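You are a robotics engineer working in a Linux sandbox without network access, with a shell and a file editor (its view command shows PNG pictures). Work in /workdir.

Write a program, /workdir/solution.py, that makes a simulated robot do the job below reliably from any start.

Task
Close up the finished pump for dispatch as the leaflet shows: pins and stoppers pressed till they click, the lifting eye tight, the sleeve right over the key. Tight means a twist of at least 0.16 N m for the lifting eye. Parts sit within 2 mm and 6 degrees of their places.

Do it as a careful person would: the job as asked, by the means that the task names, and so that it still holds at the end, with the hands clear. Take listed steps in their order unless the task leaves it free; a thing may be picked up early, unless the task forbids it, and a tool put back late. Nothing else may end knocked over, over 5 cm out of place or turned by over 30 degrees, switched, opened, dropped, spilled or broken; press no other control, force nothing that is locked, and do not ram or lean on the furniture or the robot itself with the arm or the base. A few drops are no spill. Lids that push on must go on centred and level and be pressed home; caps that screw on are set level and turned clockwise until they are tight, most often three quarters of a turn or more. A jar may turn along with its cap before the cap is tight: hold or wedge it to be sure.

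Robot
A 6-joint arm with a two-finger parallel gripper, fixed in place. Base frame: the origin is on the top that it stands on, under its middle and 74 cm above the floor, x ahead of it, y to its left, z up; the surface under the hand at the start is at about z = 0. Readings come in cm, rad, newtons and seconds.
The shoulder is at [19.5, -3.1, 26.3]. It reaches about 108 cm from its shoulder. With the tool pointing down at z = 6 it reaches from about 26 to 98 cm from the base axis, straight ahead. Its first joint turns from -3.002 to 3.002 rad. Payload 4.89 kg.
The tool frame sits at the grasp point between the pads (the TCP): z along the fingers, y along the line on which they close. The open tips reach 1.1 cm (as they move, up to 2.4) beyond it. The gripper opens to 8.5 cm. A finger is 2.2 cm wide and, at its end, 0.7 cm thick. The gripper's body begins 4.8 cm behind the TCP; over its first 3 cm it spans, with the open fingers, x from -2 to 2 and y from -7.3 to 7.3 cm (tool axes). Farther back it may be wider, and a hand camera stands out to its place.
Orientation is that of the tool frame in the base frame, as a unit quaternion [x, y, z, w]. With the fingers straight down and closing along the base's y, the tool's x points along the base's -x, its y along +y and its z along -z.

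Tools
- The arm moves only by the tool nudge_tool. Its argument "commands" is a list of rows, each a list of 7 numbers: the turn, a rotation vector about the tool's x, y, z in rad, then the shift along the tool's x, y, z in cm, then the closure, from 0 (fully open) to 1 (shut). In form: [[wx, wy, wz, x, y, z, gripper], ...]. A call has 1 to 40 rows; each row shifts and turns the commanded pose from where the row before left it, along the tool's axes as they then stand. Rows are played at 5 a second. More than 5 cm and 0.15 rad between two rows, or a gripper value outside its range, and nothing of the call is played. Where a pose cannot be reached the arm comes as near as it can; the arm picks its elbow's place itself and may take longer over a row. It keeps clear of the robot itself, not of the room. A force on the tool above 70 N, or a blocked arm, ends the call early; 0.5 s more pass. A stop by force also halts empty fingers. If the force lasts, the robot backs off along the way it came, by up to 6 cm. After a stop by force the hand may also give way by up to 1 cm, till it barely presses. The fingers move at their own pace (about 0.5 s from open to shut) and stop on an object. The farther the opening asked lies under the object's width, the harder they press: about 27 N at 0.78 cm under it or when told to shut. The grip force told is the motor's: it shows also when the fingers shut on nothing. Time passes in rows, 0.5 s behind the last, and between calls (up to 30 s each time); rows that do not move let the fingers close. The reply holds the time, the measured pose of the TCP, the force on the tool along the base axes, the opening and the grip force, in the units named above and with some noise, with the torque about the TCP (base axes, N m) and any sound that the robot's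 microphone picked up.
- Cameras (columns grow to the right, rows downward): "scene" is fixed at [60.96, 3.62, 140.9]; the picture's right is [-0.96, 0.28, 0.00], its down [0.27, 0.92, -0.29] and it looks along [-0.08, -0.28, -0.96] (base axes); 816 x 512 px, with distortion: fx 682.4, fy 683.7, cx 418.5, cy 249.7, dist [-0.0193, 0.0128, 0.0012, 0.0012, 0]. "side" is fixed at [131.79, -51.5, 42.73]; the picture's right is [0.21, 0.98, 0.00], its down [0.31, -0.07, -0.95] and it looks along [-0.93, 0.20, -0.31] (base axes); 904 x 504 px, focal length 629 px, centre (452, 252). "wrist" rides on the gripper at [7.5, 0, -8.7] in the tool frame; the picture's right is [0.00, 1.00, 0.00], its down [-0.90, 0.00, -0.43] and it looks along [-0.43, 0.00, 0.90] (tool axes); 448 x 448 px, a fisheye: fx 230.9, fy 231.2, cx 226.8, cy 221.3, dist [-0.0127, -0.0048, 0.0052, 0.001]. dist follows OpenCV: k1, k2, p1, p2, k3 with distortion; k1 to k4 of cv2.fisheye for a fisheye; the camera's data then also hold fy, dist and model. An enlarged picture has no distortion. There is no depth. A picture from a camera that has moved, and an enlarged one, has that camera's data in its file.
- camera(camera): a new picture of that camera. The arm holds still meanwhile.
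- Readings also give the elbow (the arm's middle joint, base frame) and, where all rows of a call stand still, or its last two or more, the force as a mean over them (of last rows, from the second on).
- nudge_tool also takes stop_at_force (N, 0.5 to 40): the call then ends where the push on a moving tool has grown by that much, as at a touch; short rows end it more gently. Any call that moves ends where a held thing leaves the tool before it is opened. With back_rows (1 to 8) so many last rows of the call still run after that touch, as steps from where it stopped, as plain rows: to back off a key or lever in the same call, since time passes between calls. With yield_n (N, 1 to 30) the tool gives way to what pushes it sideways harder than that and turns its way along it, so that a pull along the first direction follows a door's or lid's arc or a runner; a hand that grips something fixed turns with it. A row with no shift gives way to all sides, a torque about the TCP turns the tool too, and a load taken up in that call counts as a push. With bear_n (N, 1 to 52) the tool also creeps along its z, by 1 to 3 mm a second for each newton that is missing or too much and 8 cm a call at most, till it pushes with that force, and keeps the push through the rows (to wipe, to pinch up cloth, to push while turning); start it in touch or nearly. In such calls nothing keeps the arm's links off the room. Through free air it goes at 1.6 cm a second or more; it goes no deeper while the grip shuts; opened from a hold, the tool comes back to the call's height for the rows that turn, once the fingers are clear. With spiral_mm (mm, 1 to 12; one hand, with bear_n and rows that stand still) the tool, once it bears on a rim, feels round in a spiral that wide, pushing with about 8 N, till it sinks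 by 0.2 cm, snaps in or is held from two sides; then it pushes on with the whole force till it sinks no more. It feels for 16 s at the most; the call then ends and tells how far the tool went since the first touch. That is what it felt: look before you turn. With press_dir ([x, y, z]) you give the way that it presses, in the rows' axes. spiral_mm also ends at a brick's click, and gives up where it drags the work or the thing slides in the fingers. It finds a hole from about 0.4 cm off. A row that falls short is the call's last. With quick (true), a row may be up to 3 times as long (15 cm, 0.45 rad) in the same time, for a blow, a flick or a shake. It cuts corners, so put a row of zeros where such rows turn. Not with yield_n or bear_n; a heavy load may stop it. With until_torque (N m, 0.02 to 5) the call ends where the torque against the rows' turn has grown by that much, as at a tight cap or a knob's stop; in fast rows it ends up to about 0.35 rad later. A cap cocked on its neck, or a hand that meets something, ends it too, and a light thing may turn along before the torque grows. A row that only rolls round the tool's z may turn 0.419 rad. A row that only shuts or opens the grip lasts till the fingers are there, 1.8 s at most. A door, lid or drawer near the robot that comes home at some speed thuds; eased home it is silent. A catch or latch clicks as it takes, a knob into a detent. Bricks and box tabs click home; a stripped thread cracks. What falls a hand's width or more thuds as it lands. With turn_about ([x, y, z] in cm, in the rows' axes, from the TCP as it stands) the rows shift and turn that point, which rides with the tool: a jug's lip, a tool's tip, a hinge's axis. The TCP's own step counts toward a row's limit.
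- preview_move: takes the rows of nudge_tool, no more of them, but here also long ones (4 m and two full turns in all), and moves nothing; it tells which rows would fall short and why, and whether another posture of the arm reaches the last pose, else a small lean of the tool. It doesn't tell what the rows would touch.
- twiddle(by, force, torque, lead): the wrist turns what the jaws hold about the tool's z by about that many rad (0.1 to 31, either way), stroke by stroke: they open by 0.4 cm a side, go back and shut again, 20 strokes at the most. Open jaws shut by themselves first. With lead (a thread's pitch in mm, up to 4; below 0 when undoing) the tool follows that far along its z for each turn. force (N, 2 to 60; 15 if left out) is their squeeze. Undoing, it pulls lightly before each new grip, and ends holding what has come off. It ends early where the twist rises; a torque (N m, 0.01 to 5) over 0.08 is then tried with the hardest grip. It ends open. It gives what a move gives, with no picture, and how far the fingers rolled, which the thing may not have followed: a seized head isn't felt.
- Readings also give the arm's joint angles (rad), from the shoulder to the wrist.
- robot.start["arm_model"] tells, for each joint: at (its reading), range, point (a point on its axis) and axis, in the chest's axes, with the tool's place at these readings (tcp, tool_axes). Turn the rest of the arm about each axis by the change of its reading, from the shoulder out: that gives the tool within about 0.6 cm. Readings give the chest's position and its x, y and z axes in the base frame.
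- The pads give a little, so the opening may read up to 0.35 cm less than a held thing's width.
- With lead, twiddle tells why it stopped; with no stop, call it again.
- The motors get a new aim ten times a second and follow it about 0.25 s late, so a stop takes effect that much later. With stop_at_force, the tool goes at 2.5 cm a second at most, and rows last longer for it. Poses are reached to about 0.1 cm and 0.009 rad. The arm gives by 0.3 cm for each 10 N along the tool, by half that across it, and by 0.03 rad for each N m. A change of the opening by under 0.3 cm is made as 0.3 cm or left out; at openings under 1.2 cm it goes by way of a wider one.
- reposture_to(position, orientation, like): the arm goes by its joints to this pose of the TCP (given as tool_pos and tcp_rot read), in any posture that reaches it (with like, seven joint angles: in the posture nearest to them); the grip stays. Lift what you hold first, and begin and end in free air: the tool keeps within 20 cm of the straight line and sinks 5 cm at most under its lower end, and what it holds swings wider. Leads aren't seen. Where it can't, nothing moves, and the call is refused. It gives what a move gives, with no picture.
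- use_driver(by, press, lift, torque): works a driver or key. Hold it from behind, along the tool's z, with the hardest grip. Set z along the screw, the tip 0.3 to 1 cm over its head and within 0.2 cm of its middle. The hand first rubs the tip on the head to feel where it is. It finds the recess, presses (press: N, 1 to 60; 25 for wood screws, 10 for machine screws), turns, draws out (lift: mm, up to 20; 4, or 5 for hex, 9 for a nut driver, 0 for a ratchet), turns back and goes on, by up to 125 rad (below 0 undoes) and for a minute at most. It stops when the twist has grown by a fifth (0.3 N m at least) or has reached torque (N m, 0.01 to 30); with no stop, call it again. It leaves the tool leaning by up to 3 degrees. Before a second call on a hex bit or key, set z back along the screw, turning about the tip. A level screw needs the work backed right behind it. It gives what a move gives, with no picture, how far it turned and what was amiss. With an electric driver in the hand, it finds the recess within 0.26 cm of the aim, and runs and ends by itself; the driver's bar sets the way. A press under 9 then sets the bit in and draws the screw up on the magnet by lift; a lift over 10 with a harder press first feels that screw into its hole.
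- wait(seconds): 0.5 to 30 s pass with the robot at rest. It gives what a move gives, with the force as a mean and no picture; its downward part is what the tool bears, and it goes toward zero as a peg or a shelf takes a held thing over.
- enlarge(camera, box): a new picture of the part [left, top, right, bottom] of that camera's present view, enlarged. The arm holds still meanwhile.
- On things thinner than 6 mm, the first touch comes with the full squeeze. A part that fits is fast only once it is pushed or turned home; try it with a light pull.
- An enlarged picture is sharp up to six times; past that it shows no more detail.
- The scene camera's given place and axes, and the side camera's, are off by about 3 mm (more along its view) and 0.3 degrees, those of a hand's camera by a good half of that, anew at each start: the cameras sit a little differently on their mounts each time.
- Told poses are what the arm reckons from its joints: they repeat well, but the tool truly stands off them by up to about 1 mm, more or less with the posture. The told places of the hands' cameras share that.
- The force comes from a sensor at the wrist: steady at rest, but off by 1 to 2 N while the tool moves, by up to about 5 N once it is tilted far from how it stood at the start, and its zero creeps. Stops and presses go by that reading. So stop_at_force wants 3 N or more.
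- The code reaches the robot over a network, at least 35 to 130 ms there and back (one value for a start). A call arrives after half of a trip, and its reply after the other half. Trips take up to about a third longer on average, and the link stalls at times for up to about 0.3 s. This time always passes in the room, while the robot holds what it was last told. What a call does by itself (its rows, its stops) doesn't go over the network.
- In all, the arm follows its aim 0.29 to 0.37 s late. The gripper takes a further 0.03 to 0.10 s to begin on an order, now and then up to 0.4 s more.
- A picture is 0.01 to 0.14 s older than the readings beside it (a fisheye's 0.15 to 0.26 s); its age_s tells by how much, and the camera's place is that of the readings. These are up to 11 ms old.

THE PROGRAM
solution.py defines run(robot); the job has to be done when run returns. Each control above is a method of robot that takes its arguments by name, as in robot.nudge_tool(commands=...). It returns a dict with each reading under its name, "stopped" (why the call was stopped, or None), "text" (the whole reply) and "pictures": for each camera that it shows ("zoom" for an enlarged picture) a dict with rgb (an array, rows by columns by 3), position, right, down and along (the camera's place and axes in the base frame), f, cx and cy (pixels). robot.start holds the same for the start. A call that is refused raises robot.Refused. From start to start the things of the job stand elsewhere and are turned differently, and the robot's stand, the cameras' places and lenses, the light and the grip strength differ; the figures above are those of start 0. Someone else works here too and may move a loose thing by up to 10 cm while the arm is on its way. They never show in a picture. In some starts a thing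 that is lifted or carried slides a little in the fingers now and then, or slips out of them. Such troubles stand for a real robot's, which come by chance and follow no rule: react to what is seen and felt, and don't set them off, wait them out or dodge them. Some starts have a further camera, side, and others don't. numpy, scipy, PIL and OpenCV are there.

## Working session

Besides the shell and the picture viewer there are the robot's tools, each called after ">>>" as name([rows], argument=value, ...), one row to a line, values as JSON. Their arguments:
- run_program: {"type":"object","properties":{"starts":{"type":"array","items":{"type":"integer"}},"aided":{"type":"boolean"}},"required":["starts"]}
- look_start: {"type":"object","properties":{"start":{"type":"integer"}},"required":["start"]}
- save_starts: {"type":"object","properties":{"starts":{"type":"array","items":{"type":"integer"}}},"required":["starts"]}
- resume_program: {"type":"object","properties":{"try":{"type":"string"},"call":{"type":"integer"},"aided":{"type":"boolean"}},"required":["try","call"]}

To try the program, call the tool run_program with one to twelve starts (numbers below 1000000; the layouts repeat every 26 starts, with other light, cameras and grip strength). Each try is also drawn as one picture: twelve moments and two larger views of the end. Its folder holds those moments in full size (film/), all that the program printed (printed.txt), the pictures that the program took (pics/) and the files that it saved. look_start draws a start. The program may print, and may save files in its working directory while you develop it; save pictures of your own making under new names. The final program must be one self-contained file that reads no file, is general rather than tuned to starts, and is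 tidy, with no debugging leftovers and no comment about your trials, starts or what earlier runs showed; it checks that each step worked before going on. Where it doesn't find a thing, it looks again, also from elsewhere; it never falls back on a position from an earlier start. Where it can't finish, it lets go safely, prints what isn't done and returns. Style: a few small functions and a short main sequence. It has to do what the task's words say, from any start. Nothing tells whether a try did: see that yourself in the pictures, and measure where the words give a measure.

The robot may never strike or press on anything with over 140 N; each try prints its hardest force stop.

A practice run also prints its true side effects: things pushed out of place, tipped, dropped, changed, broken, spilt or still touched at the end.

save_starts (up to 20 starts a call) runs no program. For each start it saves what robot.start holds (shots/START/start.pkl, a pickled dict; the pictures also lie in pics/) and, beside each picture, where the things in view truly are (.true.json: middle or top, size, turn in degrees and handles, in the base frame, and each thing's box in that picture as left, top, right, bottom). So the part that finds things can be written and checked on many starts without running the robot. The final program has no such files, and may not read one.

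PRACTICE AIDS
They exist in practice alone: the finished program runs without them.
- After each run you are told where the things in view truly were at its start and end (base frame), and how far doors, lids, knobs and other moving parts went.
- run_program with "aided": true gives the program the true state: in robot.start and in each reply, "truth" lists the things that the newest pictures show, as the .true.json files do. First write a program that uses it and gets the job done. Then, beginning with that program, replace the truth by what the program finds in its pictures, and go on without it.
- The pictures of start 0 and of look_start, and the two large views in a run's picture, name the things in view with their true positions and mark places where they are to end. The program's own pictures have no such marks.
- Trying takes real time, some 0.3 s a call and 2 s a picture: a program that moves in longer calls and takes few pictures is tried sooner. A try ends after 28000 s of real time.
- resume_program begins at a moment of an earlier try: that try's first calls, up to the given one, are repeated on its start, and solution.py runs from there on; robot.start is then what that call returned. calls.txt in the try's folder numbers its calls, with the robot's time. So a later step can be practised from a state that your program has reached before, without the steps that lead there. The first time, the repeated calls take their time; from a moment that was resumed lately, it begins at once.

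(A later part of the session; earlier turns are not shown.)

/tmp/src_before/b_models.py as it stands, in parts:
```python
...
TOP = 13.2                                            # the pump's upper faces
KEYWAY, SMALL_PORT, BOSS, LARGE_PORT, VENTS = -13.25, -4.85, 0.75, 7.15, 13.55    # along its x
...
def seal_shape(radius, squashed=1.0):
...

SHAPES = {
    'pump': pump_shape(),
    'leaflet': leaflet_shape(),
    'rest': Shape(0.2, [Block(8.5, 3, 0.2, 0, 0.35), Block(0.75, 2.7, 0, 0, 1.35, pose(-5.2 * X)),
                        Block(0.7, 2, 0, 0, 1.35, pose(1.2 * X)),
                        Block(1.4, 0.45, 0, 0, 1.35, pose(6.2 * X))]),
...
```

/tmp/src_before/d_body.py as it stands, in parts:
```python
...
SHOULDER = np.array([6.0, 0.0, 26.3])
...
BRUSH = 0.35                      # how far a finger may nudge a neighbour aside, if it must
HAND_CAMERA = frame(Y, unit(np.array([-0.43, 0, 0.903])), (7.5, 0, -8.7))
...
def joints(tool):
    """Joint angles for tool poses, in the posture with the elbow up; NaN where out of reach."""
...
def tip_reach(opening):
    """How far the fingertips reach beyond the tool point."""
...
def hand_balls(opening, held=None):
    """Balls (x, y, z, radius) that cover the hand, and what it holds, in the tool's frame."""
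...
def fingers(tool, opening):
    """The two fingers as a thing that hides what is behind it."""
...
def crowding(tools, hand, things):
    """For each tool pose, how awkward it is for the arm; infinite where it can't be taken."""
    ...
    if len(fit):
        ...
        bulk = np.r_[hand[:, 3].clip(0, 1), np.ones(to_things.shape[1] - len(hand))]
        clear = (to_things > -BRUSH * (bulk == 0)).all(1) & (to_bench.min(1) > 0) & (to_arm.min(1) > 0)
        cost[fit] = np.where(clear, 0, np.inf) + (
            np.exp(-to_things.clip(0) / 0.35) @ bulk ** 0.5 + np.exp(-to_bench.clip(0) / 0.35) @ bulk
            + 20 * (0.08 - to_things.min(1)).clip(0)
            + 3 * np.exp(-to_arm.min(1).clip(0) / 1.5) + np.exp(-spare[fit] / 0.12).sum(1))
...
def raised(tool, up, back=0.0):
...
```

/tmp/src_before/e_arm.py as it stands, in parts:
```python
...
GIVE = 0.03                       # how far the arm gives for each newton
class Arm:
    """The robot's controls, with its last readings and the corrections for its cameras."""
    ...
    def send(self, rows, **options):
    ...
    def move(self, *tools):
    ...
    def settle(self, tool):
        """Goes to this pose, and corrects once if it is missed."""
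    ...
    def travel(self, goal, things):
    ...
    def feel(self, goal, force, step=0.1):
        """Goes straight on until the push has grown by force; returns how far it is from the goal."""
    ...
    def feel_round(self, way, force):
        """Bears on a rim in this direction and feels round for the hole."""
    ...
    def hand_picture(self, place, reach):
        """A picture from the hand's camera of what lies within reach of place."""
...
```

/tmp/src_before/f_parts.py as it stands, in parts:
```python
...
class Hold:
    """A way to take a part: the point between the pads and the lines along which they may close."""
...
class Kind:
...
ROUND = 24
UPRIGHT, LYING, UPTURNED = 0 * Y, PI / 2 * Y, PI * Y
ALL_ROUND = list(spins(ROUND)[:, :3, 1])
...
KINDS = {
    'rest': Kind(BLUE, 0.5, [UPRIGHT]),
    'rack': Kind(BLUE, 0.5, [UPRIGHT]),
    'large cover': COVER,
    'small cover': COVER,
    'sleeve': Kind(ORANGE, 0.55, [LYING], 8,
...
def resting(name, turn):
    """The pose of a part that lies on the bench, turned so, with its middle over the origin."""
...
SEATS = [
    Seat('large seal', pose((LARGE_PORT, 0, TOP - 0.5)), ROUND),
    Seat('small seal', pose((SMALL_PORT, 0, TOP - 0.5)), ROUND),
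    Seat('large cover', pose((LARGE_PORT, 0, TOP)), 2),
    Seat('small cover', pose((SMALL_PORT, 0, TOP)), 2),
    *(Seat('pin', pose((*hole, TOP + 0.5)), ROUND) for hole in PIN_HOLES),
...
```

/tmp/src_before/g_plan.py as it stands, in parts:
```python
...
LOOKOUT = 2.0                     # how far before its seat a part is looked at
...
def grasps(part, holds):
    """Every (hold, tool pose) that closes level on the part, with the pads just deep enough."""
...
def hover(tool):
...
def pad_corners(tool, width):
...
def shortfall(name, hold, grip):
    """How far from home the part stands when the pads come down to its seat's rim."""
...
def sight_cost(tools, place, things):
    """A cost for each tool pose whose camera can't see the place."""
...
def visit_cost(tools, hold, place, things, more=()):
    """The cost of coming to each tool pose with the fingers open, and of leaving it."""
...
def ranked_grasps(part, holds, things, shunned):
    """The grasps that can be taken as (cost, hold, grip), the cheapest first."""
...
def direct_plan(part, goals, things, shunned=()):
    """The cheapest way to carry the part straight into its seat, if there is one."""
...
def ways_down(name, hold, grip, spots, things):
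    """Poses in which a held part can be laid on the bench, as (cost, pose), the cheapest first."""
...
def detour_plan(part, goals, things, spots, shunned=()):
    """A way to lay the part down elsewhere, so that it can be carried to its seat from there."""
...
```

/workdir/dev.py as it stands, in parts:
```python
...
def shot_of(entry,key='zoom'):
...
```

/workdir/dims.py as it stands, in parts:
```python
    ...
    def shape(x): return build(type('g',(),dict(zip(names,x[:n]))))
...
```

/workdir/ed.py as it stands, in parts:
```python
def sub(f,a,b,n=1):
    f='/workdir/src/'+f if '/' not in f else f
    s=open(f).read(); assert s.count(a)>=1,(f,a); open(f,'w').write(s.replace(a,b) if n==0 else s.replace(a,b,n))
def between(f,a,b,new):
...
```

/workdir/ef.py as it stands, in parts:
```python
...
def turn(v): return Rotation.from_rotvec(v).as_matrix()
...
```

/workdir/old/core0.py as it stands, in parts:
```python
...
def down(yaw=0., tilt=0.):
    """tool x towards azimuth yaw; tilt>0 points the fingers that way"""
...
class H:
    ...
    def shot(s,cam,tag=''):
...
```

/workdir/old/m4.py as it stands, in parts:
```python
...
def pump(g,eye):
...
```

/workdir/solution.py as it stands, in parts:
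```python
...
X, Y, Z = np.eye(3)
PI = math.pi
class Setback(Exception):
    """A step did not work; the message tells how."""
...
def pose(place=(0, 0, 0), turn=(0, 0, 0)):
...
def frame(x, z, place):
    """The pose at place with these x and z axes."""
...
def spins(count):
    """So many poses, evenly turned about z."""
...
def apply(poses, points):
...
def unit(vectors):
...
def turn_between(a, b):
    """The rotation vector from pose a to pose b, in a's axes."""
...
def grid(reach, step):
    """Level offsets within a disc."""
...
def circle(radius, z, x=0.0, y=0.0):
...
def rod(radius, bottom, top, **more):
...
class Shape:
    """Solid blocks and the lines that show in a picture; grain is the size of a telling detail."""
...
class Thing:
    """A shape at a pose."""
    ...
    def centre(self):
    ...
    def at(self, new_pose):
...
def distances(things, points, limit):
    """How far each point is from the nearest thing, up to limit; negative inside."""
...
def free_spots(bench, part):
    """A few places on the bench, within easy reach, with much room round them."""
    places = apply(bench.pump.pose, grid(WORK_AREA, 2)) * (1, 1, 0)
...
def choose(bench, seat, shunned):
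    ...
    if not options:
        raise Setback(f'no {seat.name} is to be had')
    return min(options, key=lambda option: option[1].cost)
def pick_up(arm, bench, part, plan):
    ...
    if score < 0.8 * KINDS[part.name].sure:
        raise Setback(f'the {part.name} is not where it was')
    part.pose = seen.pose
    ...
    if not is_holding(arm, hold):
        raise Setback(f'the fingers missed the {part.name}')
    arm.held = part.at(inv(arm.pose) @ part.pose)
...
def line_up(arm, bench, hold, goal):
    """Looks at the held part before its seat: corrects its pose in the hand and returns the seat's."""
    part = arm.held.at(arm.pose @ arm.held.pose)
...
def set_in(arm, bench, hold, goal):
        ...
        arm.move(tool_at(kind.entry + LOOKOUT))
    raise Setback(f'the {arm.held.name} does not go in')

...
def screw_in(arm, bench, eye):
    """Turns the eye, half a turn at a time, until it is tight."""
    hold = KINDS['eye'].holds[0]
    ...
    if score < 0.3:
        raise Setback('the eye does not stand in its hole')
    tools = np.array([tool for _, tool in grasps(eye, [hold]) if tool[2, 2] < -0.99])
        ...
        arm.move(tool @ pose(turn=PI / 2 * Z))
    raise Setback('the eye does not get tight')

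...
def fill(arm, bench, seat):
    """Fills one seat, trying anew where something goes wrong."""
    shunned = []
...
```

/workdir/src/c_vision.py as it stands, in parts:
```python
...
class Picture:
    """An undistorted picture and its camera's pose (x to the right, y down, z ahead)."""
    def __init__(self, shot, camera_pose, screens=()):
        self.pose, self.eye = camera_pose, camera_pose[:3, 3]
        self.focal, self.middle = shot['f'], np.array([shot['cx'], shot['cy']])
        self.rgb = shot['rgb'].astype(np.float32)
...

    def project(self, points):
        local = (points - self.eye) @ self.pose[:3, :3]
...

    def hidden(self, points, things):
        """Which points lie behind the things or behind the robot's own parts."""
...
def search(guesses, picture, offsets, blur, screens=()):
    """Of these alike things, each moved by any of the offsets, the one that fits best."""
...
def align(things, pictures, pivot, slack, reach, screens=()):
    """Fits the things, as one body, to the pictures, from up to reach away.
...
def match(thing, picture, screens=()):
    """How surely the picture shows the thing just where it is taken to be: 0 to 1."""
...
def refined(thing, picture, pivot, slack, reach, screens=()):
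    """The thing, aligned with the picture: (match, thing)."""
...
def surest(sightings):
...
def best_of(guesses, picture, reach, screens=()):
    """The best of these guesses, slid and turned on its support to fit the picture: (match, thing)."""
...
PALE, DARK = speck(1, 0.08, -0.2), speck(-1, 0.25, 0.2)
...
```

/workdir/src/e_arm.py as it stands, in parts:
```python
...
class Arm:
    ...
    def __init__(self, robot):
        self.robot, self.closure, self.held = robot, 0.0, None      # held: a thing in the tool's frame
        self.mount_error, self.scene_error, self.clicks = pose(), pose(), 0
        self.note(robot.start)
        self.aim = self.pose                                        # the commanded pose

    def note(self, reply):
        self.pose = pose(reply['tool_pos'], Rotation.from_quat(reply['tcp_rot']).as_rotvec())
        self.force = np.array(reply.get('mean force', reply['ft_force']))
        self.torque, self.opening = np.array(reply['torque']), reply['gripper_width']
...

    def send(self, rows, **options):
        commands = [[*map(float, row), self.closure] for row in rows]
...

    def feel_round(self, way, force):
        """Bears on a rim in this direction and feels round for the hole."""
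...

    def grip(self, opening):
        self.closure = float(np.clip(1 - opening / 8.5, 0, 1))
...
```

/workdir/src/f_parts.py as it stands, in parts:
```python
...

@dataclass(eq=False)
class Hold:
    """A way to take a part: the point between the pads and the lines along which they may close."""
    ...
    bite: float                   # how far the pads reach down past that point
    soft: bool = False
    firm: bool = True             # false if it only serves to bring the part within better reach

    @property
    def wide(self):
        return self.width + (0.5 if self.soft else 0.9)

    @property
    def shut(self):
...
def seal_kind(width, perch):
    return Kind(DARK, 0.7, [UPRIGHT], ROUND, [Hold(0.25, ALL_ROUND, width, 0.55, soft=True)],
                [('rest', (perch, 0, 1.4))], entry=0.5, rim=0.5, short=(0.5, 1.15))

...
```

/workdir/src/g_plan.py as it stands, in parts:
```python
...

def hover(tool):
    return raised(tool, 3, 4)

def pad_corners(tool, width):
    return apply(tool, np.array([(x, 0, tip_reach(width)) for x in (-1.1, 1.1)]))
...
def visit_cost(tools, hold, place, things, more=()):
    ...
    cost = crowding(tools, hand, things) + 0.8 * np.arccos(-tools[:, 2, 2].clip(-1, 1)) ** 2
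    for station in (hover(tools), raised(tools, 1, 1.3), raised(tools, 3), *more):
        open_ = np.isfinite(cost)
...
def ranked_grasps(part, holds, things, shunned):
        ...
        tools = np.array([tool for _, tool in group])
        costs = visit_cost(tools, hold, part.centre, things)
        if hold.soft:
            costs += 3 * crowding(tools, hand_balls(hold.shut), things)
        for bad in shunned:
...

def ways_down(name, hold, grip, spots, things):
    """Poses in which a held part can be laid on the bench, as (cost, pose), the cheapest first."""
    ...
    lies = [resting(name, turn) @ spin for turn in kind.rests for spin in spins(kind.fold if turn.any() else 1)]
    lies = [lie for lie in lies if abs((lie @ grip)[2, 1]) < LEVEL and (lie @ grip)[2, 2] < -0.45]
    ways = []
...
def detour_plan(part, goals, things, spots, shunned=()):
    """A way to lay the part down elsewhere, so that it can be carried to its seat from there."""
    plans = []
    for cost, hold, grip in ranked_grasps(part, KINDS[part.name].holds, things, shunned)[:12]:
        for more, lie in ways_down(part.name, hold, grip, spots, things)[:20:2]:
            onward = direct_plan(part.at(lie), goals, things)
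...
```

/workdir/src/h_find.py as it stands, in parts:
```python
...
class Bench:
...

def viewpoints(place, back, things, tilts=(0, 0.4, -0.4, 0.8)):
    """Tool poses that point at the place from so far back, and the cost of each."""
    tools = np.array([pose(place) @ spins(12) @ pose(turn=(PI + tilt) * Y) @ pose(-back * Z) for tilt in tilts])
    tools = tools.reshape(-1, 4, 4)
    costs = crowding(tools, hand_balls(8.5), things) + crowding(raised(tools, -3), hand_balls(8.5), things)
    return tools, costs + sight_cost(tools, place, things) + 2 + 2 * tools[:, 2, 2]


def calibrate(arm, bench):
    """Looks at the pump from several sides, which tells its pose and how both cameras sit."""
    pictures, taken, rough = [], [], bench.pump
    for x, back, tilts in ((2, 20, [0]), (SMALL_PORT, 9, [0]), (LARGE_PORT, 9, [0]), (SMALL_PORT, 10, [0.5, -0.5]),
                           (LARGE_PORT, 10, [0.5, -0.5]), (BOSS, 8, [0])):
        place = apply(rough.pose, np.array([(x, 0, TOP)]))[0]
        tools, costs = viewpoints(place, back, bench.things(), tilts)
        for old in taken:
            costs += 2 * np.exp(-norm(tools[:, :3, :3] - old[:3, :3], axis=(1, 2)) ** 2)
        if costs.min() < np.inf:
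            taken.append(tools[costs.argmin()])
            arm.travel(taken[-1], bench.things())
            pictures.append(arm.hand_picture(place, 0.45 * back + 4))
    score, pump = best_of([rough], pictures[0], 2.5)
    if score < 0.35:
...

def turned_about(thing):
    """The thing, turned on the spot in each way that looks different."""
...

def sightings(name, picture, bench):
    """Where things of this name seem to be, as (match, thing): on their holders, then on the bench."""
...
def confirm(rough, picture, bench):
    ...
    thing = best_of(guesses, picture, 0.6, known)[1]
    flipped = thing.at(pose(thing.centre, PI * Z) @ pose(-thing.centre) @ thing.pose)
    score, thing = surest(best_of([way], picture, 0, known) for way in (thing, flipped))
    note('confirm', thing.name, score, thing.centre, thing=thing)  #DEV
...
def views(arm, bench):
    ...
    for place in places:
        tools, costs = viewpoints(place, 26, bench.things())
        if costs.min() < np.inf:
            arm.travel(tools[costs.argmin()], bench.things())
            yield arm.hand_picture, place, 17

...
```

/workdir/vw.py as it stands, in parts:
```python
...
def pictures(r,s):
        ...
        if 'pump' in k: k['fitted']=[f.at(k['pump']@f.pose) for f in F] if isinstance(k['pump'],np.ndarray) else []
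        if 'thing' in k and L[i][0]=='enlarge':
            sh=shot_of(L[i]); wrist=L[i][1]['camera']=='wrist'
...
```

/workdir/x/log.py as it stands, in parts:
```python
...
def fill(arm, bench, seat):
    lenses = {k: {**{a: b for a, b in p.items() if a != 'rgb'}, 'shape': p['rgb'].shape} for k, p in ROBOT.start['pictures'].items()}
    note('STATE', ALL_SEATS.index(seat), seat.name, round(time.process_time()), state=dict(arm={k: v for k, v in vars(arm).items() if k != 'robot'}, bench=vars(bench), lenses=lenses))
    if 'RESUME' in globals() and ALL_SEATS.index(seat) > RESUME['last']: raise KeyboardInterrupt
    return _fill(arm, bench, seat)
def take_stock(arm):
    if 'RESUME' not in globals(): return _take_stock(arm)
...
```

```bash
cd /workdir && cp -r src /tmp/src_c4 && python - <<'E'
from ed import *
# vision
sub('c_vision.py',"        self.pose, self.eye = camera_pose, camera_pose[:3, 3]\n        self.focal, self.middle = shot['f'], np.array([shot['cx'], shot['cy']])",
 "        self.pose, self.focal, self.middle = camera_pose, shot['f'], np.array([shot['cx'], shot['cy']])")
sub('c_vision.py',"    def project(self, points):","    @property\n    def eye(self):\n        return self.pose[:3, 3]\n\n    def project(self, points):")
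sub('c_vision.py',"    def hidden(self, points, things):",'''    def blueness(self, points):
        column, row = self.project(points).clip(0, self.size - 1).astype(int).T
        red, _, blue = np.log(self.rgb[row, column] + 10).T
        return np.median(blue - red)

    def hidden(self, points, things):''')
# body
sub('d_body.py',"        clear = (to_things > -BRUSH * (bulk == 0)).all(1) & (to_bench.min(1) > 0) & (to_arm.min(1) > 0)",
 "        nearest = np.minimum(to_things, to_bench)\n        clear = (nearest > -BRUSH * (bulk == 0)).all(1) & (to_arm.min(1) > 0)")
sub('d_body.py',"20 * (0.08 - to_things.min(1)).clip(0)","20 * (0.08 - nearest.min(1)).clip(0)")
# arm
sub('e_arm.py',"        self.robot, self.closure, self.held = robot, 0.0, None      # held: a thing in the tool's frame\n        self.mount_error, self.scene_error, self.clicks = pose(), pose(), 0\n",
"        self.robot, self.closure = robot, 0.0\n        self.held = self.hold = None                  # a part in the tool's frame, and how it is held\n        self.mount_error, self.scene_error, self.clicks = pose(), pose(), 0\n")
sub('e_arm.py',"        self.aim = self.pose                                        # the commanded pose","        self.aim = self.pose                          # the commanded pose")
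between('e_arm.py',"        self.force = np.array(","    def send(",'''        self.force, self.torque = np.array(reply.get('mean force', reply['ft_force'])), np.array(reply['torque'])  #DEV
        self.opening, self.squeeze = reply['gripper_width'], reply['gripper_force']
        self.stopped, self.text = reply.get('stopped'), reply.get('text', '')
        self.clicks += 'snap' in self.text or 'click' in self.text
        for line in self.text.split('\\n'):  #DEV
            if line.startswith('heard') and 'snap' not in line or 'left the tool' in line: note('HEARD', line[:90])  #DEV

    def is_holding(self):
        if self.held is None:
            return False
        return self.squeeze > 0.5 if self.hold.soft else abs(self.opening - self.hold.width) < 0.45

''')
between('e_arm.py',"    def feel_round(","    def grip(",'''    def bear(self, way, force, rows, **options):
        """Keeps pushing in this direction for so many rows."""
        press_dir = [*map(float, way @ self.pose[:3, :3])]
        self.send(np.zeros((rows, 6)), bear_n=force, press_dir=press_dir, **options)
        self.aim = self.pose

''')
# parts
sub('f_parts.py',"    soft: bool = False\n","    soft: bool = False\n    risk: float = 0.0             # a cost for taking it so\n")
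sub('f_parts.py',"""    return Kind(DARK, 0.7, [UPRIGHT], ROUND, [Hold(0.25, ALL_ROUND, width, 0.55, soft=True)],
                [('rest', (perch, 0, 1.4))], entry=0.5, rim=0.5, short=(0.5, 1.15))""",
"""    holds = [Hold(0.25, ALL_ROUND, width, bite, soft=True, risk=risk) for bite, risk in ((0.55, 0), (0.15, 8))]
    return Kind(DARK, 0.7, [UPRIGHT], ROUND, holds, [('rest', (perch, 0, 1.4))],
                entry=0.5, rim=0.5, short=(0.5, 1.15))""")
# plan
between('g_plan.py',"def hover(tool):","def pad_corners(",'''def hover(tools, share=1.0):
    """Tool poses drawn back and up from a part, without bringing a finger nearer to it."""
    back = share * (3 * tools[..., 2, :3] * (1, 0, 1) - 4 * Z)
    result = tools.copy()
    result[..., :3, 3] = apply(tools, back[..., None, :])[..., 0, :]
    return result


''')
sub('g_plan.py',"(hover(tools), raised(tools, 1, 1.3), raised(tools, 3), *more)","(hover(tools), hover(tools, 0.3), raised(tools, 3), *more)")
sub('g_plan.py',"        costs = visit_cost(tools, hold, part.centre, things)\n","        costs = visit_cost(tools, hold, part.centre, things) + hold.risk\n")
sub('g_plan.py',"            costs += 3 * crowding(tools, hand_balls(hold.shut), things)","            costs += 3 * crowding(raised(tools, 0.1), hand_balls(hold.shut), things)")
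between('g_plan.py',"def ways_down(","    lies = [lie for lie in lies",'''def ways_down(lies, hold, grip, spots, things):
    """Ways to lay a held part on the bench in one of these lies, as (cost, pose), the cheapest first."""
''')
sub('g_plan.py',"""    plans = []
    for cost, hold, grip in ranked_grasps(part, KINDS[part.name].holds, things, shunned)[:12]:
        for more, lie in ways_down(part.name, hold, grip, spots, things)[:20:2]:""",
"""    kind, plans = KINDS[part.name], []
    lies = [resting(part.name, turn) @ spin for turn in kind.rests for spin in spins(kind.fold if turn.any() else 1)]
    for cost, hold, grip in ranked_grasps(part, kind.holds, things, shunned)[:12]:
        for more, lie in ways_down(lies, hold, grip, spots, things)[:20:2]:""")
# find
between('h_find.py',"def viewpoints(","def calibrate(",'''def viewpoints(place, back, things, tilts=(0, 0.4, -0.4, 0.8)):
    """Tool poses that point at the place from so far back, and the cost of each."""
    tools = np.array([pose(place) @ spins(12) @ pose(turn=(PI + tilt) * Y) @ pose(-back * Z) for tilt in tilts])
    tools = tools.reshape(-1, 4, 4)
    costs = crowding(tools, hand_balls(8.5), things) + crowding(raised(tools, -3), hand_balls(8.5), things)
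    return tools, costs + sight_cost(tools, place, things) + 2 + 2 * tools[:, 2, 2]


def go_and_look(arm, place, back, things, tilts=(0, 0.4, -0.4, 0.8), earlier=()):
    """Points the hand at the place, from another side than in the earlier pictures, if it can."""
    tools, costs = viewpoints(place, back, things, tilts)
    costs += 0.03 * norm(tools - arm.pose, axis=(1, 2))
    for picture in earlier:
        apart = unit((tools @ HAND_CAMERA)[:, :3, 3] - place) - unit(picture.eye - place)
        costs += 3 * np.exp(-(norm(apart, axis=1) / 0.5) ** 2)
    if costs.min() < np.inf:
        arm.travel(tools[costs.argmin()], things)
    return costs.min() < np.inf


''')
between('h_find.py',"    pictures, taken, rough = [], [], bench.pump","    score, pump = best_of([rough]",'''    pictures, rough = [], bench.pump
    for x, back, tilts in ((2, 20, [0]), (SMALL_PORT, 9, [0]), (LARGE_PORT, 9, [0]), (SMALL_PORT, 10, [0.5, -0.5]),
                           (LARGE_PORT, 10, [0.5, -0.5]), (BOSS, 8, [0])):
        place = apply(rough.pose, np.array([(x, 0, TOP)]))[0]
        if go_and_look(arm, place, back, bench.things(), tilts, pictures):
            pictures.append(arm.hand_picture(place, 0.45 * back + 4))
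''')
sub('h_find.py',"""        tools, costs = viewpoints(place, 26, bench.things())
        if costs.min() < np.inf:
            arm.travel(tools[costs.argmin()], bench.things())
            yield arm.hand_picture, place, 17""","""        if go_and_look(arm, place, 26, bench.things()):
            yield arm.hand_picture, place, 17""")
sub('h_find.py',"""    flipped = thing.at(pose(thing.centre, PI * Z) @ pose(-thing.centre) @ thing.pose)
    score, thing = surest(best_of([way], picture, 0, known) for way in (thing, flipped))""",
"""    score, thing = surest(best_of([way], picture, 0, known) for way in (thing, turned(thing, PI)))""")
between('h_find.py',"def turned_about(thing):","def sightings(",'''def turned(thing, angle):
    return thing.at(pose(thing.centre, angle * Z) @ pose(-thing.centre) @ thing.pose)


def turned_about(thing):
    """The thing, turned on the spot in each way that looks different."""
    fold = KINDS[thing.name].fold if abs(thing.pose[2, 2]) > 0.99 else 1
    count = 2 * math.ceil(thing.shape.radius / thing.shape.grain)
    return [turned(thing, 2 * PI * i / count) for i in range(1 if fold == ROUND else count // fold)]


''')
sub('h_find.py',"def take_stock(arm):",'''def find_mouth(arm, bench, sleeve):
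    """Looks at one end of the sleeve, to make sure which is the open one."""
    tools, costs = viewpoints(sleeve.centre, 10, bench.things())
    facing = unit((tools @ HAND_CAMERA)[:, :3, 3] - sleeve.centre) @ sleeve.pose[:3, 2]
    best = np.argmin(costs - 8 * abs(facing).clip(0, 0.7))
    if costs[best] == np.inf:
        return
    arm.travel(tools[best], bench.things())
    picture, others = arm.hand_picture(sleeve.centre, 5.5), bench.things(but=sleeve)
    score, open_toward = best_of([turned(sleeve, PI * (facing[best] > 0))], picture, 0.6, others)
    note('mouth', score, match(Thing('mouth', MOUTH, open_toward.pose), picture, others), facing[best], thing=open_toward, tool=arm.pose, w=arm.opening)  #DEV
    if score < 0.8 * KINDS['sleeve'].sure:
        raise Setback('the sleeve is not where it was')
    is_open = match(Thing('mouth', MOUTH, open_toward.pose), picture, others) > 0.4
    sleeve.pose = turned(open_toward, 0 if is_open else PI).pose


def take_stock(arm):''')
sub('b_models.py',"SHAPES = {","MOUTH = Shape(0.15, plain=[rod(2.2, 0, 0.1)], lines=[circle(2.2, 0)])       # the sleeve's open end\nSHAPES = {")
E
cat > src/i_skills.py <<'E'


# ---------------------------------------------------------------- looking at a seat

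def pump_shift(bench, picture, place, screens):
    """How the pump appears moved near the place in this picture, through the arm's small errors."""
    slack = [0.1, 0.1, 0.1, 0.002, 0.002, 0.005]
    return align(bench.assembly(), [picture], pose(place), slack, 0.3, screens)[0]


def part_at(bench, seat):
    """The seat's part, as it would sit there."""
    return Thing(seat.name, SHAPES[seat.name], bench.pump.pose @ seat.pose)


def shows_rubber(picture, seal):
    """Whether this ring is as grey as the flange round it, and not the blue of an empty port."""
    radius = seal.shape.blocks[0].half_x
    face, flange = (apply(seal.pose, circle(radius + more, 0.45)) for more in (-0.3, 0.35))
    note('tint', picture.blueness(face) - picture.blueness(flange))  #DEV
    return picture.blueness(face) - picture.blueness(flange) < 0.2


def examine(arm, bench, seat):
    """The part that lies in or on the seat, as seen from two sides; None if there is none."""
    home, kind, others, pictures, fits = part_at(bench, seat), KINDS[seat.name], bench.assembly(), [], []
    for _ in range(2):
        go_and_look(arm, home.centre, 6 + home.shape.radius, [*bench.things(), home], earlier=pictures)
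        pictures.append(arm.hand_picture(home.centre, home.shape.radius + 2.5))
        pictures[-1].pose = inv(pump_shift(bench, pictures[-1], home.centre, [home])) @ pictures[-1].pose
    ways, grain = spins(48)[:1 if kind.fold == ROUND else 48 // kind.fold], home.shape.grain
    for out in np.linspace(0, kind.entry, 1 + math.ceil(kind.entry / 0.6)):
        guesses = [home.at(home.pose @ pose(out * Z) @ way) for way in ways]
        part = search(guesses, pictures[0], grid(0.7 if out else 0.2, grain), 0.6 * grain, others)
        motion = align([part], pictures, part.pose, [0.15, 0.15, 0.3, 0.05, 0.05, 0.1], 0.35, others)[0]
        part.pose = motion @ part.pose
        fits.append((np.mean([match(part, picture, others) for picture in pictures]), part))
    score, part = surest(fits)
    for back, picture in ((2, pictures[0]), (0, pictures[1])): note('examine', seat.name, score, match(part, picture, others), np.array([f[0] for f in fits]), (inv(home.pose) @ part.pose)[:3, 3], np.array(misfit(bench, seat, part)), thing=part, camera=picture.pose, back=back, screens=picture.screens[0].pose, w=arm.opening)  #DEV
    if 'seal' in seat.name and not shows_rubber(pictures[0], part):
        return None
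    return part if score > kind.sure else None


def misfit(bench, seat, part):
    """How far the part is off its seat: sideways, outward, and in its turn."""
    home = part_at(bench, seat)
    offset = (part.centre - home.centre) @ home.pose[:3, :3]
    turns = np.array([turn_between(home.pose @ spin, part.pose) for spin in spins(seat.fold)])
    return norm(offset[:2]), offset[2], norm(turns * (1, 1, seat.fold < ROUND), axis=1).min()


def is_home(bench, seat, part):
    return part is not None and np.all(np.less(misfit(bench, seat, part), (0.25, 0.2, 0.11)))


def is_started(bench, seat, part):
    """Whether the part stands in its hole, and only has to be pressed or screwed down."""
    limits = (0.3, KINDS[seat.name].caught + 0.1, 0.2)
    return part is not None and seat.name in FASTENERS and np.all(np.less(misfit(bench, seat, part), limits))


# ---------------------------------------------------------------- fetching a part

def free_spots(bench, part):
    """A few places on the bench, within easy reach, with much room round them."""
    places = apply(bench.pump.pose, grid(WORK_AREA, 2)) * (1, 1, 0)
    hull = cv2.convexHull(np.float32(bench.ground))
    inside = np.array([cv2.pointPolygonTest(hull, (x, y), True) for x, y, _ in places])
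    room = np.minimum(distances(bench.things(but=part), places + 0.3 * Z, 10), inside + part.shape.radius + 2)
    merit = room - 0.25 * (abs(norm((places - SHOULDER)[:, :2], axis=1) - 60) - 12).clip(0)
    merit[(room < part.shape.radius + 1) | (inside < 0)] = -np.inf
    chosen = []
    while merit.max() > -np.inf and len(chosen) < 4:
        chosen.append(places[merit.argmax()])
        merit[norm(places - chosen[-1], axis=1) < 8] = -np.inf
    return chosen


def is_on_pump(part):
    return part.centre[2] > 5


def choose(bench, seat, shunned):
    """The part that is easiest to bring to this seat, or that is in its way, and the plan for it."""
    goals = bench.pump.pose @ seat.pose @ spins(seat.fold)
    parts = [part for part in bench.loose if part.name == seat.name]
    parts = list(filter(is_on_pump, parts)) or parts
    options = [(part, direct_plan(part, goals, bench.things(but=part), shunned)) for part in parts]
    if not any(plan and plan.cost < 7 + plan.hold.risk for _, plan in options):
        options += [(part, detour_plan(part, goals, bench.things(but=part), free_spots(bench, part), shunned))
                    for part in parts]
    options = [(part, plan) for part, plan in options if plan]
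    if not options:
        raise Setback(f'no {seat.name} is to be had')
    return min(options, key=lambda option: option[1].cost)


def in_fingers(arm, part, hold, grip):
    """The part in the tool's frame, once the fingers have centred it and perhaps squashed it."""
    held = part.at(inv(arm.pose) @ part.pose)
    held.pose[1, 3] = inv(grip)[1, 3]
    if hold.soft:
        held.shape = seal_shape(hold.width / 2, (arm.opening + 0.15) / hold.width)
        held.pose = frame(unit(np.cross(Y, held.pose[:3, 2])), held.pose[:3, 2], held.pose[:3, 3])
    return held


def pick_up(arm, bench, part, plan):
    arm.grip(plan.hold.wide)
    arm.travel(hover(part.pose @ plan.grip), bench.things())
    picture = arm.hand_picture(part.centre, part.shape.radius + 1.2)
    score, seen = best_of([part], picture, 0.6, bench.things(but=part))
    note('hover', part.name, score, seen.centre - part.centre, thing=seen, tool=arm.pose, w=arm.opening)  #DEV
    if score < 0.8 * KINDS[part.name].sure:
        raise Setback(f'the {part.name} is not where it was')
    tool = seen.pose @ plan.grip
    arm.settle(hover(tool, 0.25))
    if arm.feel(tool, 5, 0.2) < 0.2:
        arm.grip(plan.hold.shut)
        arm.held, arm.hold = in_fingers(arm, seen, plan.hold, plan.grip), plan.hold
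    note('gripped', arm.opening, arm.squeeze, plan.hold.width, (inv(tool) @ arm.pose)[:3, 3], bool(arm.held))  #DEV
    if not arm.is_holding():
        let_go(arm, plan.hold)
        raise Setback(f'the fingers missed the {part.name}')
    bench.loose.remove(part)
    way_out = part.pose[:3, 2] * (KINDS[part.name].entry + LOOKOUT) if is_on_pump(part) else 3.5 * Z
    arm.move(pose(way_out) @ arm.pose)


def let_go(arm, hold):
    """Opens the fingers and draws back."""
    arm.held = None
    arm.grip(hold.wide)
    arm.move(hover(arm.pose))


def check_grip(arm):
    if not arm.is_holding():
        raise Setback(f'the {arm.held.name} slipped out of the fingers')


def lay_down(arm, bench, lie):
    part, tool = Thing(arm.held.name, SHAPES[arm.held.name], lie), lie @ inv(arm.held.pose)
    tool = raised(tool, max(0, 0.1 - pad_corners(tool, arm.hold.gripped)[:, 2].min()))
    arm.travel(raised(tool, 3), bench.things())
    check_grip(arm)
    arm.move(raised(tool, 1.5))
    arm.feel(tool, 4)
    let_go(arm, arm.hold)
    bench.loose.append(part)


def put_aside(arm, bench):
    """Lays the held part on a free spot, tilted as little as its lie on the bench allows."""
    grip, name = inv(arm.held.pose), arm.held.name
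    upright = resting(name, turn_between(pose(), pose(turn=PI * Y) @ arm.held.pose))
    for lies in (ways_to_lie(name), [upright]):
        ways = ways_down(lies, arm.hold, grip, free_spots(bench, arm.held), bench.things())
        if ways:
            return lay_down(arm, bench, ways[0][1])
    raise Setback(f'there is no room to put the {name} down')


def fetch(arm, bench, seat, shunned):
    """Gets a part for the seat into the hand, by way of a better place if need be; returns its goal."""
    for _ in range(3):
        for part in bench.loose:
            if part.name == seat.name == 'sleeve' and not is_on_pump(part):
                find_mouth(arm, bench, part)
        part, plan = choose(bench, seat, shunned)
        note('PLAN', seat.name, plan.cost, plan.seated, part.centre, 'width', plan.hold.width, 'tilts', np.degrees(np.arccos(-np.array([(part.pose @ plan.grip)[2, 2], (plan.goal @ plan.grip)[2, 2]]).clip(-1, 1))).round())  #DEV
        shunned.append(part.pose @ plan.grip)
        pick_up(arm, bench, part, plan)
        if plan.seated:
            return plan.goal
        lay_down(arm, bench, plan.goal)
    raise Setback(f'the {seat.name} does not come to lie well')


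# ---------------------------------------------------------------- fitting a part

def find_in_hand(arm, picture, screens):
    """The held part as the picture shows it: as it was gripped, unless it has plainly slid."""
    part, grain = arm.held.at(arm.pose @ arm.held.pose), arm.held.shape.grain
    pads = arm.pose @ pose((tip_reach(arm.opening) - 0.5) * Z)
    score, steady = refined(part, picture, pads, [0.2, 0.1, 0.05, 0.02, 0.03, 0.04], 0.35, screens)
    guesses = [steady.at(pads @ pose(turn=angle * Y) @ inv(pads) @ steady.pose) for angle in np.linspace(-0.6, 0.6, 9)]
    slid = search(guesses, picture, grid(1, grain) @ pads[:3, [0, 2, 1]].T, 0.6 * grain, screens)
    better, slid = refined(slid, picture, pads, [0.2, 0.03, 0.2, 0.02, 0.15, 0.04], 0.2, screens)
    note('hand', part.name, score, (inv(pads) @ steady.pose @ inv(part.pose) @ pads)[:3, 3], turn_between(pads, steady.pose @ inv(part.pose) @ pads), 'SLID' if better > score + 0.1 else 'slid', better, (inv(pads) @ slid.pose @ inv(part.pose) @ pads)[:3, 3], turn_between(pads, slid.pose @ inv(part.pose) @ pads), arm.squeeze, thing=slid if better > score + 0.1 else steady, tool=arm.pose, w=arm.opening)  #DEV
    return slid if better > score + 0.1 else steady


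def line_up(arm, bench, goal):
    """Looks at the held part before its seat: corrects its pose in the hand and returns the seat's."""
    arm.travel(goal @ pose((KINDS[arm.held.name].entry + LOOKOUT) * Z) @ inv(arm.held.pose), bench.things())
    check_grip(arm)
    part = arm.held.at(arm.pose @ arm.held.pose)
    picture = arm.hand_picture((part.centre + goal[:3, 3]) / 2, part.shape.radius + 3)
    part = find_in_hand(arm, picture, bench.assembly())
    arm.held.pose = inv(arm.pose) @ part.pose
    note('pump', (pump_shift(bench, picture, goal[:3, 3], [part]) @ goal)[:3, 3] - goal[:3, 3])  #DEV
    return pump_shift(bench, picture, goal[:3, 3], [part]) @ goal


def try_in(arm, goal):
    """Feels the held part into its seat, as far as the fingers can take it; returns whether it went."""
    kind, grip, inward = KINDS[arm.held.name], inv(arm.held.pose), -goal[:3, 2]
    short = shortfall(arm.held.name, arm.hold, grip)

    def is_in():
        note('in', (inv(goal) @ arm.pose @ arm.held.pose)[:3, 3], short, arm.force, bool(arm.stopped), arm.clicks, arm.squeeze)  #DEV
        check_grip(arm)
        return (inv(goal) @ arm.pose @ arm.held.pose)[2, 3] < max(kind.caught, short + 0.15)

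    if short > kind.short[1] + 0.3:
        raise Setback(f'the {arm.held.name} has slid too far in the fingers')
    arm.settle(goal @ pose((kind.entry + 0.6) * Z) @ grip)
    arm.feel(goal @ pose((short - GIVE * kind.push) * Z) @ grip, max(4, kind.push))
    if kind.push and not is_in():
        arm.bear(inward, kind.push, 3, spiral_mm=4)
        note('SPIRAL', arm.text[-130:])  #DEV
    if is_in() and kind.push and short < 0.1:
        arm.bear(inward, kind.push, 12, yield_n=2)
    if is_in():
        return True
    arm.move(goal @ pose((kind.entry + LOOKOUT) * Z) @ grip)
    return False


def set_in(arm, bench, goal):
    if not any(try_in(arm, line_up(arm, bench, goal)) for _ in range(3)):
        raise Setback(f'the {arm.held.name} does not go in')
    let_go(arm, arm.hold)


def press(arm, bench, seat):
    """Presses a pin or a stopper with the shut fingertips until it clicks home."""
    part = part_at(bench, seat)
    top = apply(part.pose, part.shape.corners.max(0) * Z[None])[0]
    tools, _ = viewpoints(top, tip_reach(0), bench.things(), [0, 0.25, -0.25])
    tools = np.array([raised(tool, 1.1 * abs(tool[2, 0])) for tool in tools])
    costs = crowding(raised(tools, 0.1), hand_balls(0), bench.things()) + crowding(hover(tools), hand_balls(0), [])
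    tool = tools[np.argmin(costs + 20 * abs(tools[:, 2, 0]) + 0.2 * norm(tools - arm.pose, axis=(1, 2)))]
    arm.grip(0)
    arm.travel(raised(tool, 3), [*bench.things(), part])
    arm.settle(raised(tool, 1.5))
    for force in (26, 38):
        out = arm.feel(raised(tool, -GIVE * force - 0.4), force) - GIVE * force - 0.4
        note('press', out, arm.force, bool(arm.stopped), arm.clicks, abs(tool[2, 0]))  #DEV
        if out < 0.2:
            break
    arm.move(raised(tool, 3))
    if out >= 0.2:
        raise Setback(f'the {seat.name} sticks before it clicks')


def screw_in(arm, bench, seat):
    """Turns the eye, half a turn at a time, until it is tight."""
    eye = examine(arm, bench, seat)
    if not is_started(bench, seat, eye):
        raise Setback('the eye does not stand in its hole')
    home = part_at(bench, seat)
    across = eye.pose[:3, 0] @ home.pose[:3, :2]
    eye.pose = home.pose @ pose(misfit(bench, seat, eye)[1] * Z, math.atan2(across[1], across[0]) * Z)
    tool = next(tool for _, tool in grasps(eye, KINDS['eye'].holds[:1]))
    roll = joints(tool)[0, 5]
    start = (roll + PI / 2) % PI - PI / 2             # the wrist's angle at which the first stroke begins
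    tool = tool @ pose(turn=(start - roll) * Z)
    arm.grip(5.2)
    arm.travel(raised(tool, 4), [*bench.things(), eye])
    for _ in range(24):
        arm.settle(tool)
        arm.grip(0)
        rows = math.ceil((PI / 2 - start) / 0.085)
        arm.send([(0, 0, (PI / 2 - start) / rows, 0, 0, 0)] * rows, bear_n=3, until_torque=0.25)
        note('stroke', arm.pose[:3, 3], arm.opening, arm.force, arm.torque, (arm.stopped or '')[:50])  #DEV
        arm.aim, tight = arm.pose, 'torque' in (arm.stopped or '')
        tool = raised(tool, arm.pose[2, 3] - tool[2, 3]) @ pose(turn=(-PI / 2 - start) * Z)
        start = -PI / 2
        arm.grip(5.2)
        if tight:
            return arm.move(raised(arm.pose, 4))
        arm.move(tool @ pose(turn=PI / 2 * Z))
    raise Setback('the eye does not get tight')


FASTENERS = {'pin': press, 'stopper': press, 'eye': screw_in}


# ---------------------------------------------------------------- the job

def free_hand(arm, bench):
    if arm.is_holding():
        put_aside(arm, bench)
    arm.held = None


def regroup(arm, bench, seat):
    """After a setback: frees the hand and looks for the parts anew; returns the one at the seat, if any."""
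    free_hand(arm, bench)
    bench.loose = [thing for thing in bench.loose if not is_on_pump(thing)]
    part = examine(arm, bench, seat)
    if part is None:
        survey(arm, bench)
    return part


def fill(arm, bench, seat):
    """Fills one seat, trying anew where something goes wrong."""
    shunned, fastened = [], False
    for attempt in range(8):
        try:
            part = regroup(arm, bench, seat) if attempt else None
            if not is_home(bench, seat, part) and (fastened or not is_started(bench, seat, part)):
                fastened = False
                bench.loose += [part] if part else []
                set_in(arm, bench, fetch(arm, bench, seat, shunned))
            if seat.name in FASTENERS:
                fastened = True
                FASTENERS[seat.name](arm, bench, seat)
            part = examine(arm, bench, seat)
            if not is_home(bench, seat, part):
                raise Setback(f'the {seat.name} does not sit right')
            bench.fitted.append(part.at(inv(bench.pump.pose) @ part.pose))
            return True
        except (Setback, arm.robot.Refused) as trouble:
            print(f'{seat.name}: {trouble}')
    return False


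def run(robot):
    arm, bench, todo = Arm(robot), None, list(SEATS)
    try:
        bench = take_stock(arm)
        while todo and fill(arm, bench, todo[0]):
            todo.pop(0)
        free_hand(arm, bench)
        stand_by(arm, bearing(bench.pump.centre) + 1, bench.things())
    except (Setback, robot.Refused) as trouble:
        print(trouble)
    print('Not fitted: ' + ', '.join(seat.name for seat in todo) if todo else 'The pump is closed up.')
E
python - <<'E'
import sys; sys.path.insert(0,'/workdir')
from ed import *
sub('g_plan.py',"""    kind, plans = KINDS[part.name], []
    lies = [resting(part.name, turn) @ spin for turn in kind.rests for spin in spins(kind.fold if turn.any() else 1)]
    for cost, hold, grip in ranked_grasps(part, kind.holds, things, shunned)[:12]:
        for more, lie in ways_down(lies, hold, grip, spots, things)[:20:2]:""",
"""    plans = []
    for cost, hold, grip in ranked_grasps(part, KINDS[part.name].holds, things, shunned)[:12]:
        for more, lie in ways_down(ways_to_lie(part.name), hold, grip, spots, things)[:20:2]:""")
sub('f_parts.py',"@dataclass(eq=False)\nclass Seat:",'''def ways_to_lie(name):
    kind = KINDS[name]
    return [resting(name, turn) @ spin for turn in kind.rests for spin in spins(kind.fold if turn.any() else 1)]


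@dataclass(eq=False)
class Seat:''')
sub('/workdir/vw.py',"        if 'thing' in k and L[i][0]=='enlarge':","""        if 'camera' in k:
            i=[j for j in range(i,0,-1) if L[j][0]=='enlarge'][k['back']//2]
            yield i,a,k,Picture(shot_of(L[i]),k['camera'],[fingers(k['screens'],k['w'])])
        elif 'thing' in k and L[i][0]=='enlarge':""")
sub('/workdir/x/log.py',"vars(arm).items() if k != 'robot'}","vars(arm).items() if k not in ('robot', 'hold')}")
E
./build.sh x/log.py; python -m pyflakes solution.py 2>/dev/null | head
```

```text
1637 solution.py
```

>>> run_program(starts=[7,0])

```text
start 7: the program ran to its end; ended at 1857 s after 967 calls; force stops 0; side effects: none; picture: runs/023_start7/film.png
truly, at the start (base frame, cm): large port seal middle [46.3, -15.4, 1.7], turned -11.0 degrees; large port cover middle [30.5, -13.1, 1.5], turned 153.0 degrees; small port seal middle [52.6, -16.6, 1.7], turned -11.0 degrees; small port cover middle [55.0, 11.5, 1.5], turned -101.0 degrees; shaft key middle [57.5, -17.6, 1.9], turned -11.0 degrees; shaft sleeve middle [33.4, 6.5, 2.5], turned -98.0 degrees; push pin middle [63.6, -14.1, 0.7], turned 84.0 degrees; push pin middle [80.4, -20.8, 1.9], turned 1.0 degrees; push pin middle [84.2, -20.7, 1.9], turned 1.0 degrees; push pin middle [79.9, -9.9, 0.7], turned 128.0 degrees; push pin middle [69.0, -21.2, 0.7], turned -75.0 degrees; push pin middle [77.5, -0.7, 0.7], turned 131.0 degrees; dust stopper middle [71.4, 5.1, 1.1], turned 33.0 degrees; dust stopper middle [84.3, -0.3, 1.1], turned 3.0 degrees; lifting eye middle [88.0, -18.7, 3.6], turned 91.0 degrees; seal rest middle [51.4, -16.4, 0.7], turned -11.0 degrees
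truly, at the end (base frame, cm): large port seal middle [62.4, -4.7, 13.2], turned 44.0 degrees; large port cover middle [30.5, -13.1, 1.5], turned 153.0 degrees; small port seal middle [50.1, -5.1, 13.3], turned -95.0 degrees; small port cover middle [55.0, 11.5, 1.5], turned -101.0 degrees; shaft key middle [57.5, -17.6, 1.9], turned -11.0 degrees; shaft sleeve middle [33.4, 6.5, 2.5], turned -98.0 degrees; push pin middle [63.6, -14.1, 0.7], turned 84.0 degrees; push pin middle [80.4, -20.8, 1.9], turned 1.0 degrees; push pin middle [84.2, -20.7, 1.9], turned 1.0 degrees; push pin middle [79.9, -9.9, 0.7], turned 128.0 degrees; push pin middle [69.0, -21.2, 0.7], turned -75.0 degrees; push pin middle [77.5, -0.7, 0.7], turned 131.0 degrees; dust stopper middle [71.4, 5.1, 1.1], turned 33.0 degrees; dust stopper middle [84.3, -0.3, 1.1], turned 3.0 degrees; lifting eye middle [88.0, -18.7, 3.6], turned 91.0 degrees
[54] large seal: the large seal has slid too far in the fingers
[126] small seal: the small seal does not sit right
[246] small seal: no small seal is to be had
[367] small seal: no small seal is to be had
[485] small seal: no small seal is to be had
[604] small seal: no small seal is to be had
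[725] small seal: no small seal is to be had
[844] small seal: no small seal is to be had
[966] small seal: no small seal is to be had
[967] Not fitted: small seal, large cover, small cover, pin, pin, pin, pin, pin, pin, stopper, stopper, eye, key, sleeve
calls 968 cpu 712

start 0: the program ran to its end; ended at 954 s after 365 calls; force stops 0; side effects: none; picture: runs/023_start0/film.png
truly, at the start (base frame, cm): large port seal middle [59.2, -38.2, 1.7], turned 134.0 degrees; large port cover middle [59.0, -59.5, 1.5], turned -29.0 degrees; small port seal middle [54.8, -33.6, 1.7], turned 134.0 degrees; small port cover middle [70.4, -52.3, 1.5], turned -124.0 degrees; shaft key middle [51.4, -30.0, 1.9], turned 134.0 degrees; shaft sleeve middle [69.7, -63.5, 2.5], turned 92.0 degrees; push pin middle [33.2, -15.5, 1.9], turned 120.0 degrees; push pin middle [44.4, -22.5, 0.7], turned 177.0 degrees; push pin middle [29.3, -9.0, 1.9], turned 120.0 degrees; push pin middle [30.3, -25.6, 0.7], turned -105.0 degrees; push pin middle [24.1, -24.1, 0.7], turned -118.0 degrees; push pin middle [25.9, -11.0, 1.9], turned 120.0 degrees; dust stopper middle [20.9, -42.5, 1.1], turned 18.0 degrees; dust stopper middle [28.0, -29.0, 1.1], turned -142.0 degrees; lifting eye middle [21.8, -1.8, 0.9], turned 16.0 degrees; leaflet middle [23.4, -65.5, 13.3], turned 139.0 degrees
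truly, at the end (base frame, cm): large port seal middle [37.0, -37.7, 12.9], turned -105.0 degrees; large port cover middle [37.0, -37.7, 13.9], turned -45.0 degrees; small port seal middle [45.5, -46.1, 12.9], turned 55.0 degrees; small port cover middle [45.4, -46.1, 13.9], turned -47.0 degrees; shaft key middle [51.4, -30.0, 1.9], turned 134.0 degrees; shaft sleeve middle [69.7, -63.5, 2.5], turned 92.0 degrees; push pin middle [40.7, -36.5, 13.5], turned 90.0 degrees; push pin middle [33.2, -38.9, 13.5], turned -180.0 degrees; push pin middle [35.8, -41.4, 13.5], turned 77.0 degrees; push pin middle [47.5, -44.1, 13.5], turned -16.0 degrees; push pin middle [24.1, -24.1, 0.7], turned -118.0 degrees; push pin middle [38.2, -33.9, 13.5], turned 106.0 degrees; dust stopper middle [20.9, -42.5, 1.1], turned 18.0 degrees; dust stopper middle [28.0, -29.0, 1.1], turned -142.0 degrees; lifting eye middle [21.8, -1.8, 0.9], turned 16.0 degrees
[238] pin: no pin is to be had
[256] pin: no pin is to be had
[274] pin: no pin is to be had
[292] pin: no pin is to be had
[310] pin: no pin is to be had
[328] pin: no pin is to be had
[346] pin: no pin is to be had
[364] pin: no pin is to be had
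[365] Not fitted: pin, stopper, stopper, eye, key, sleeve
calls 366 cpu 354
```

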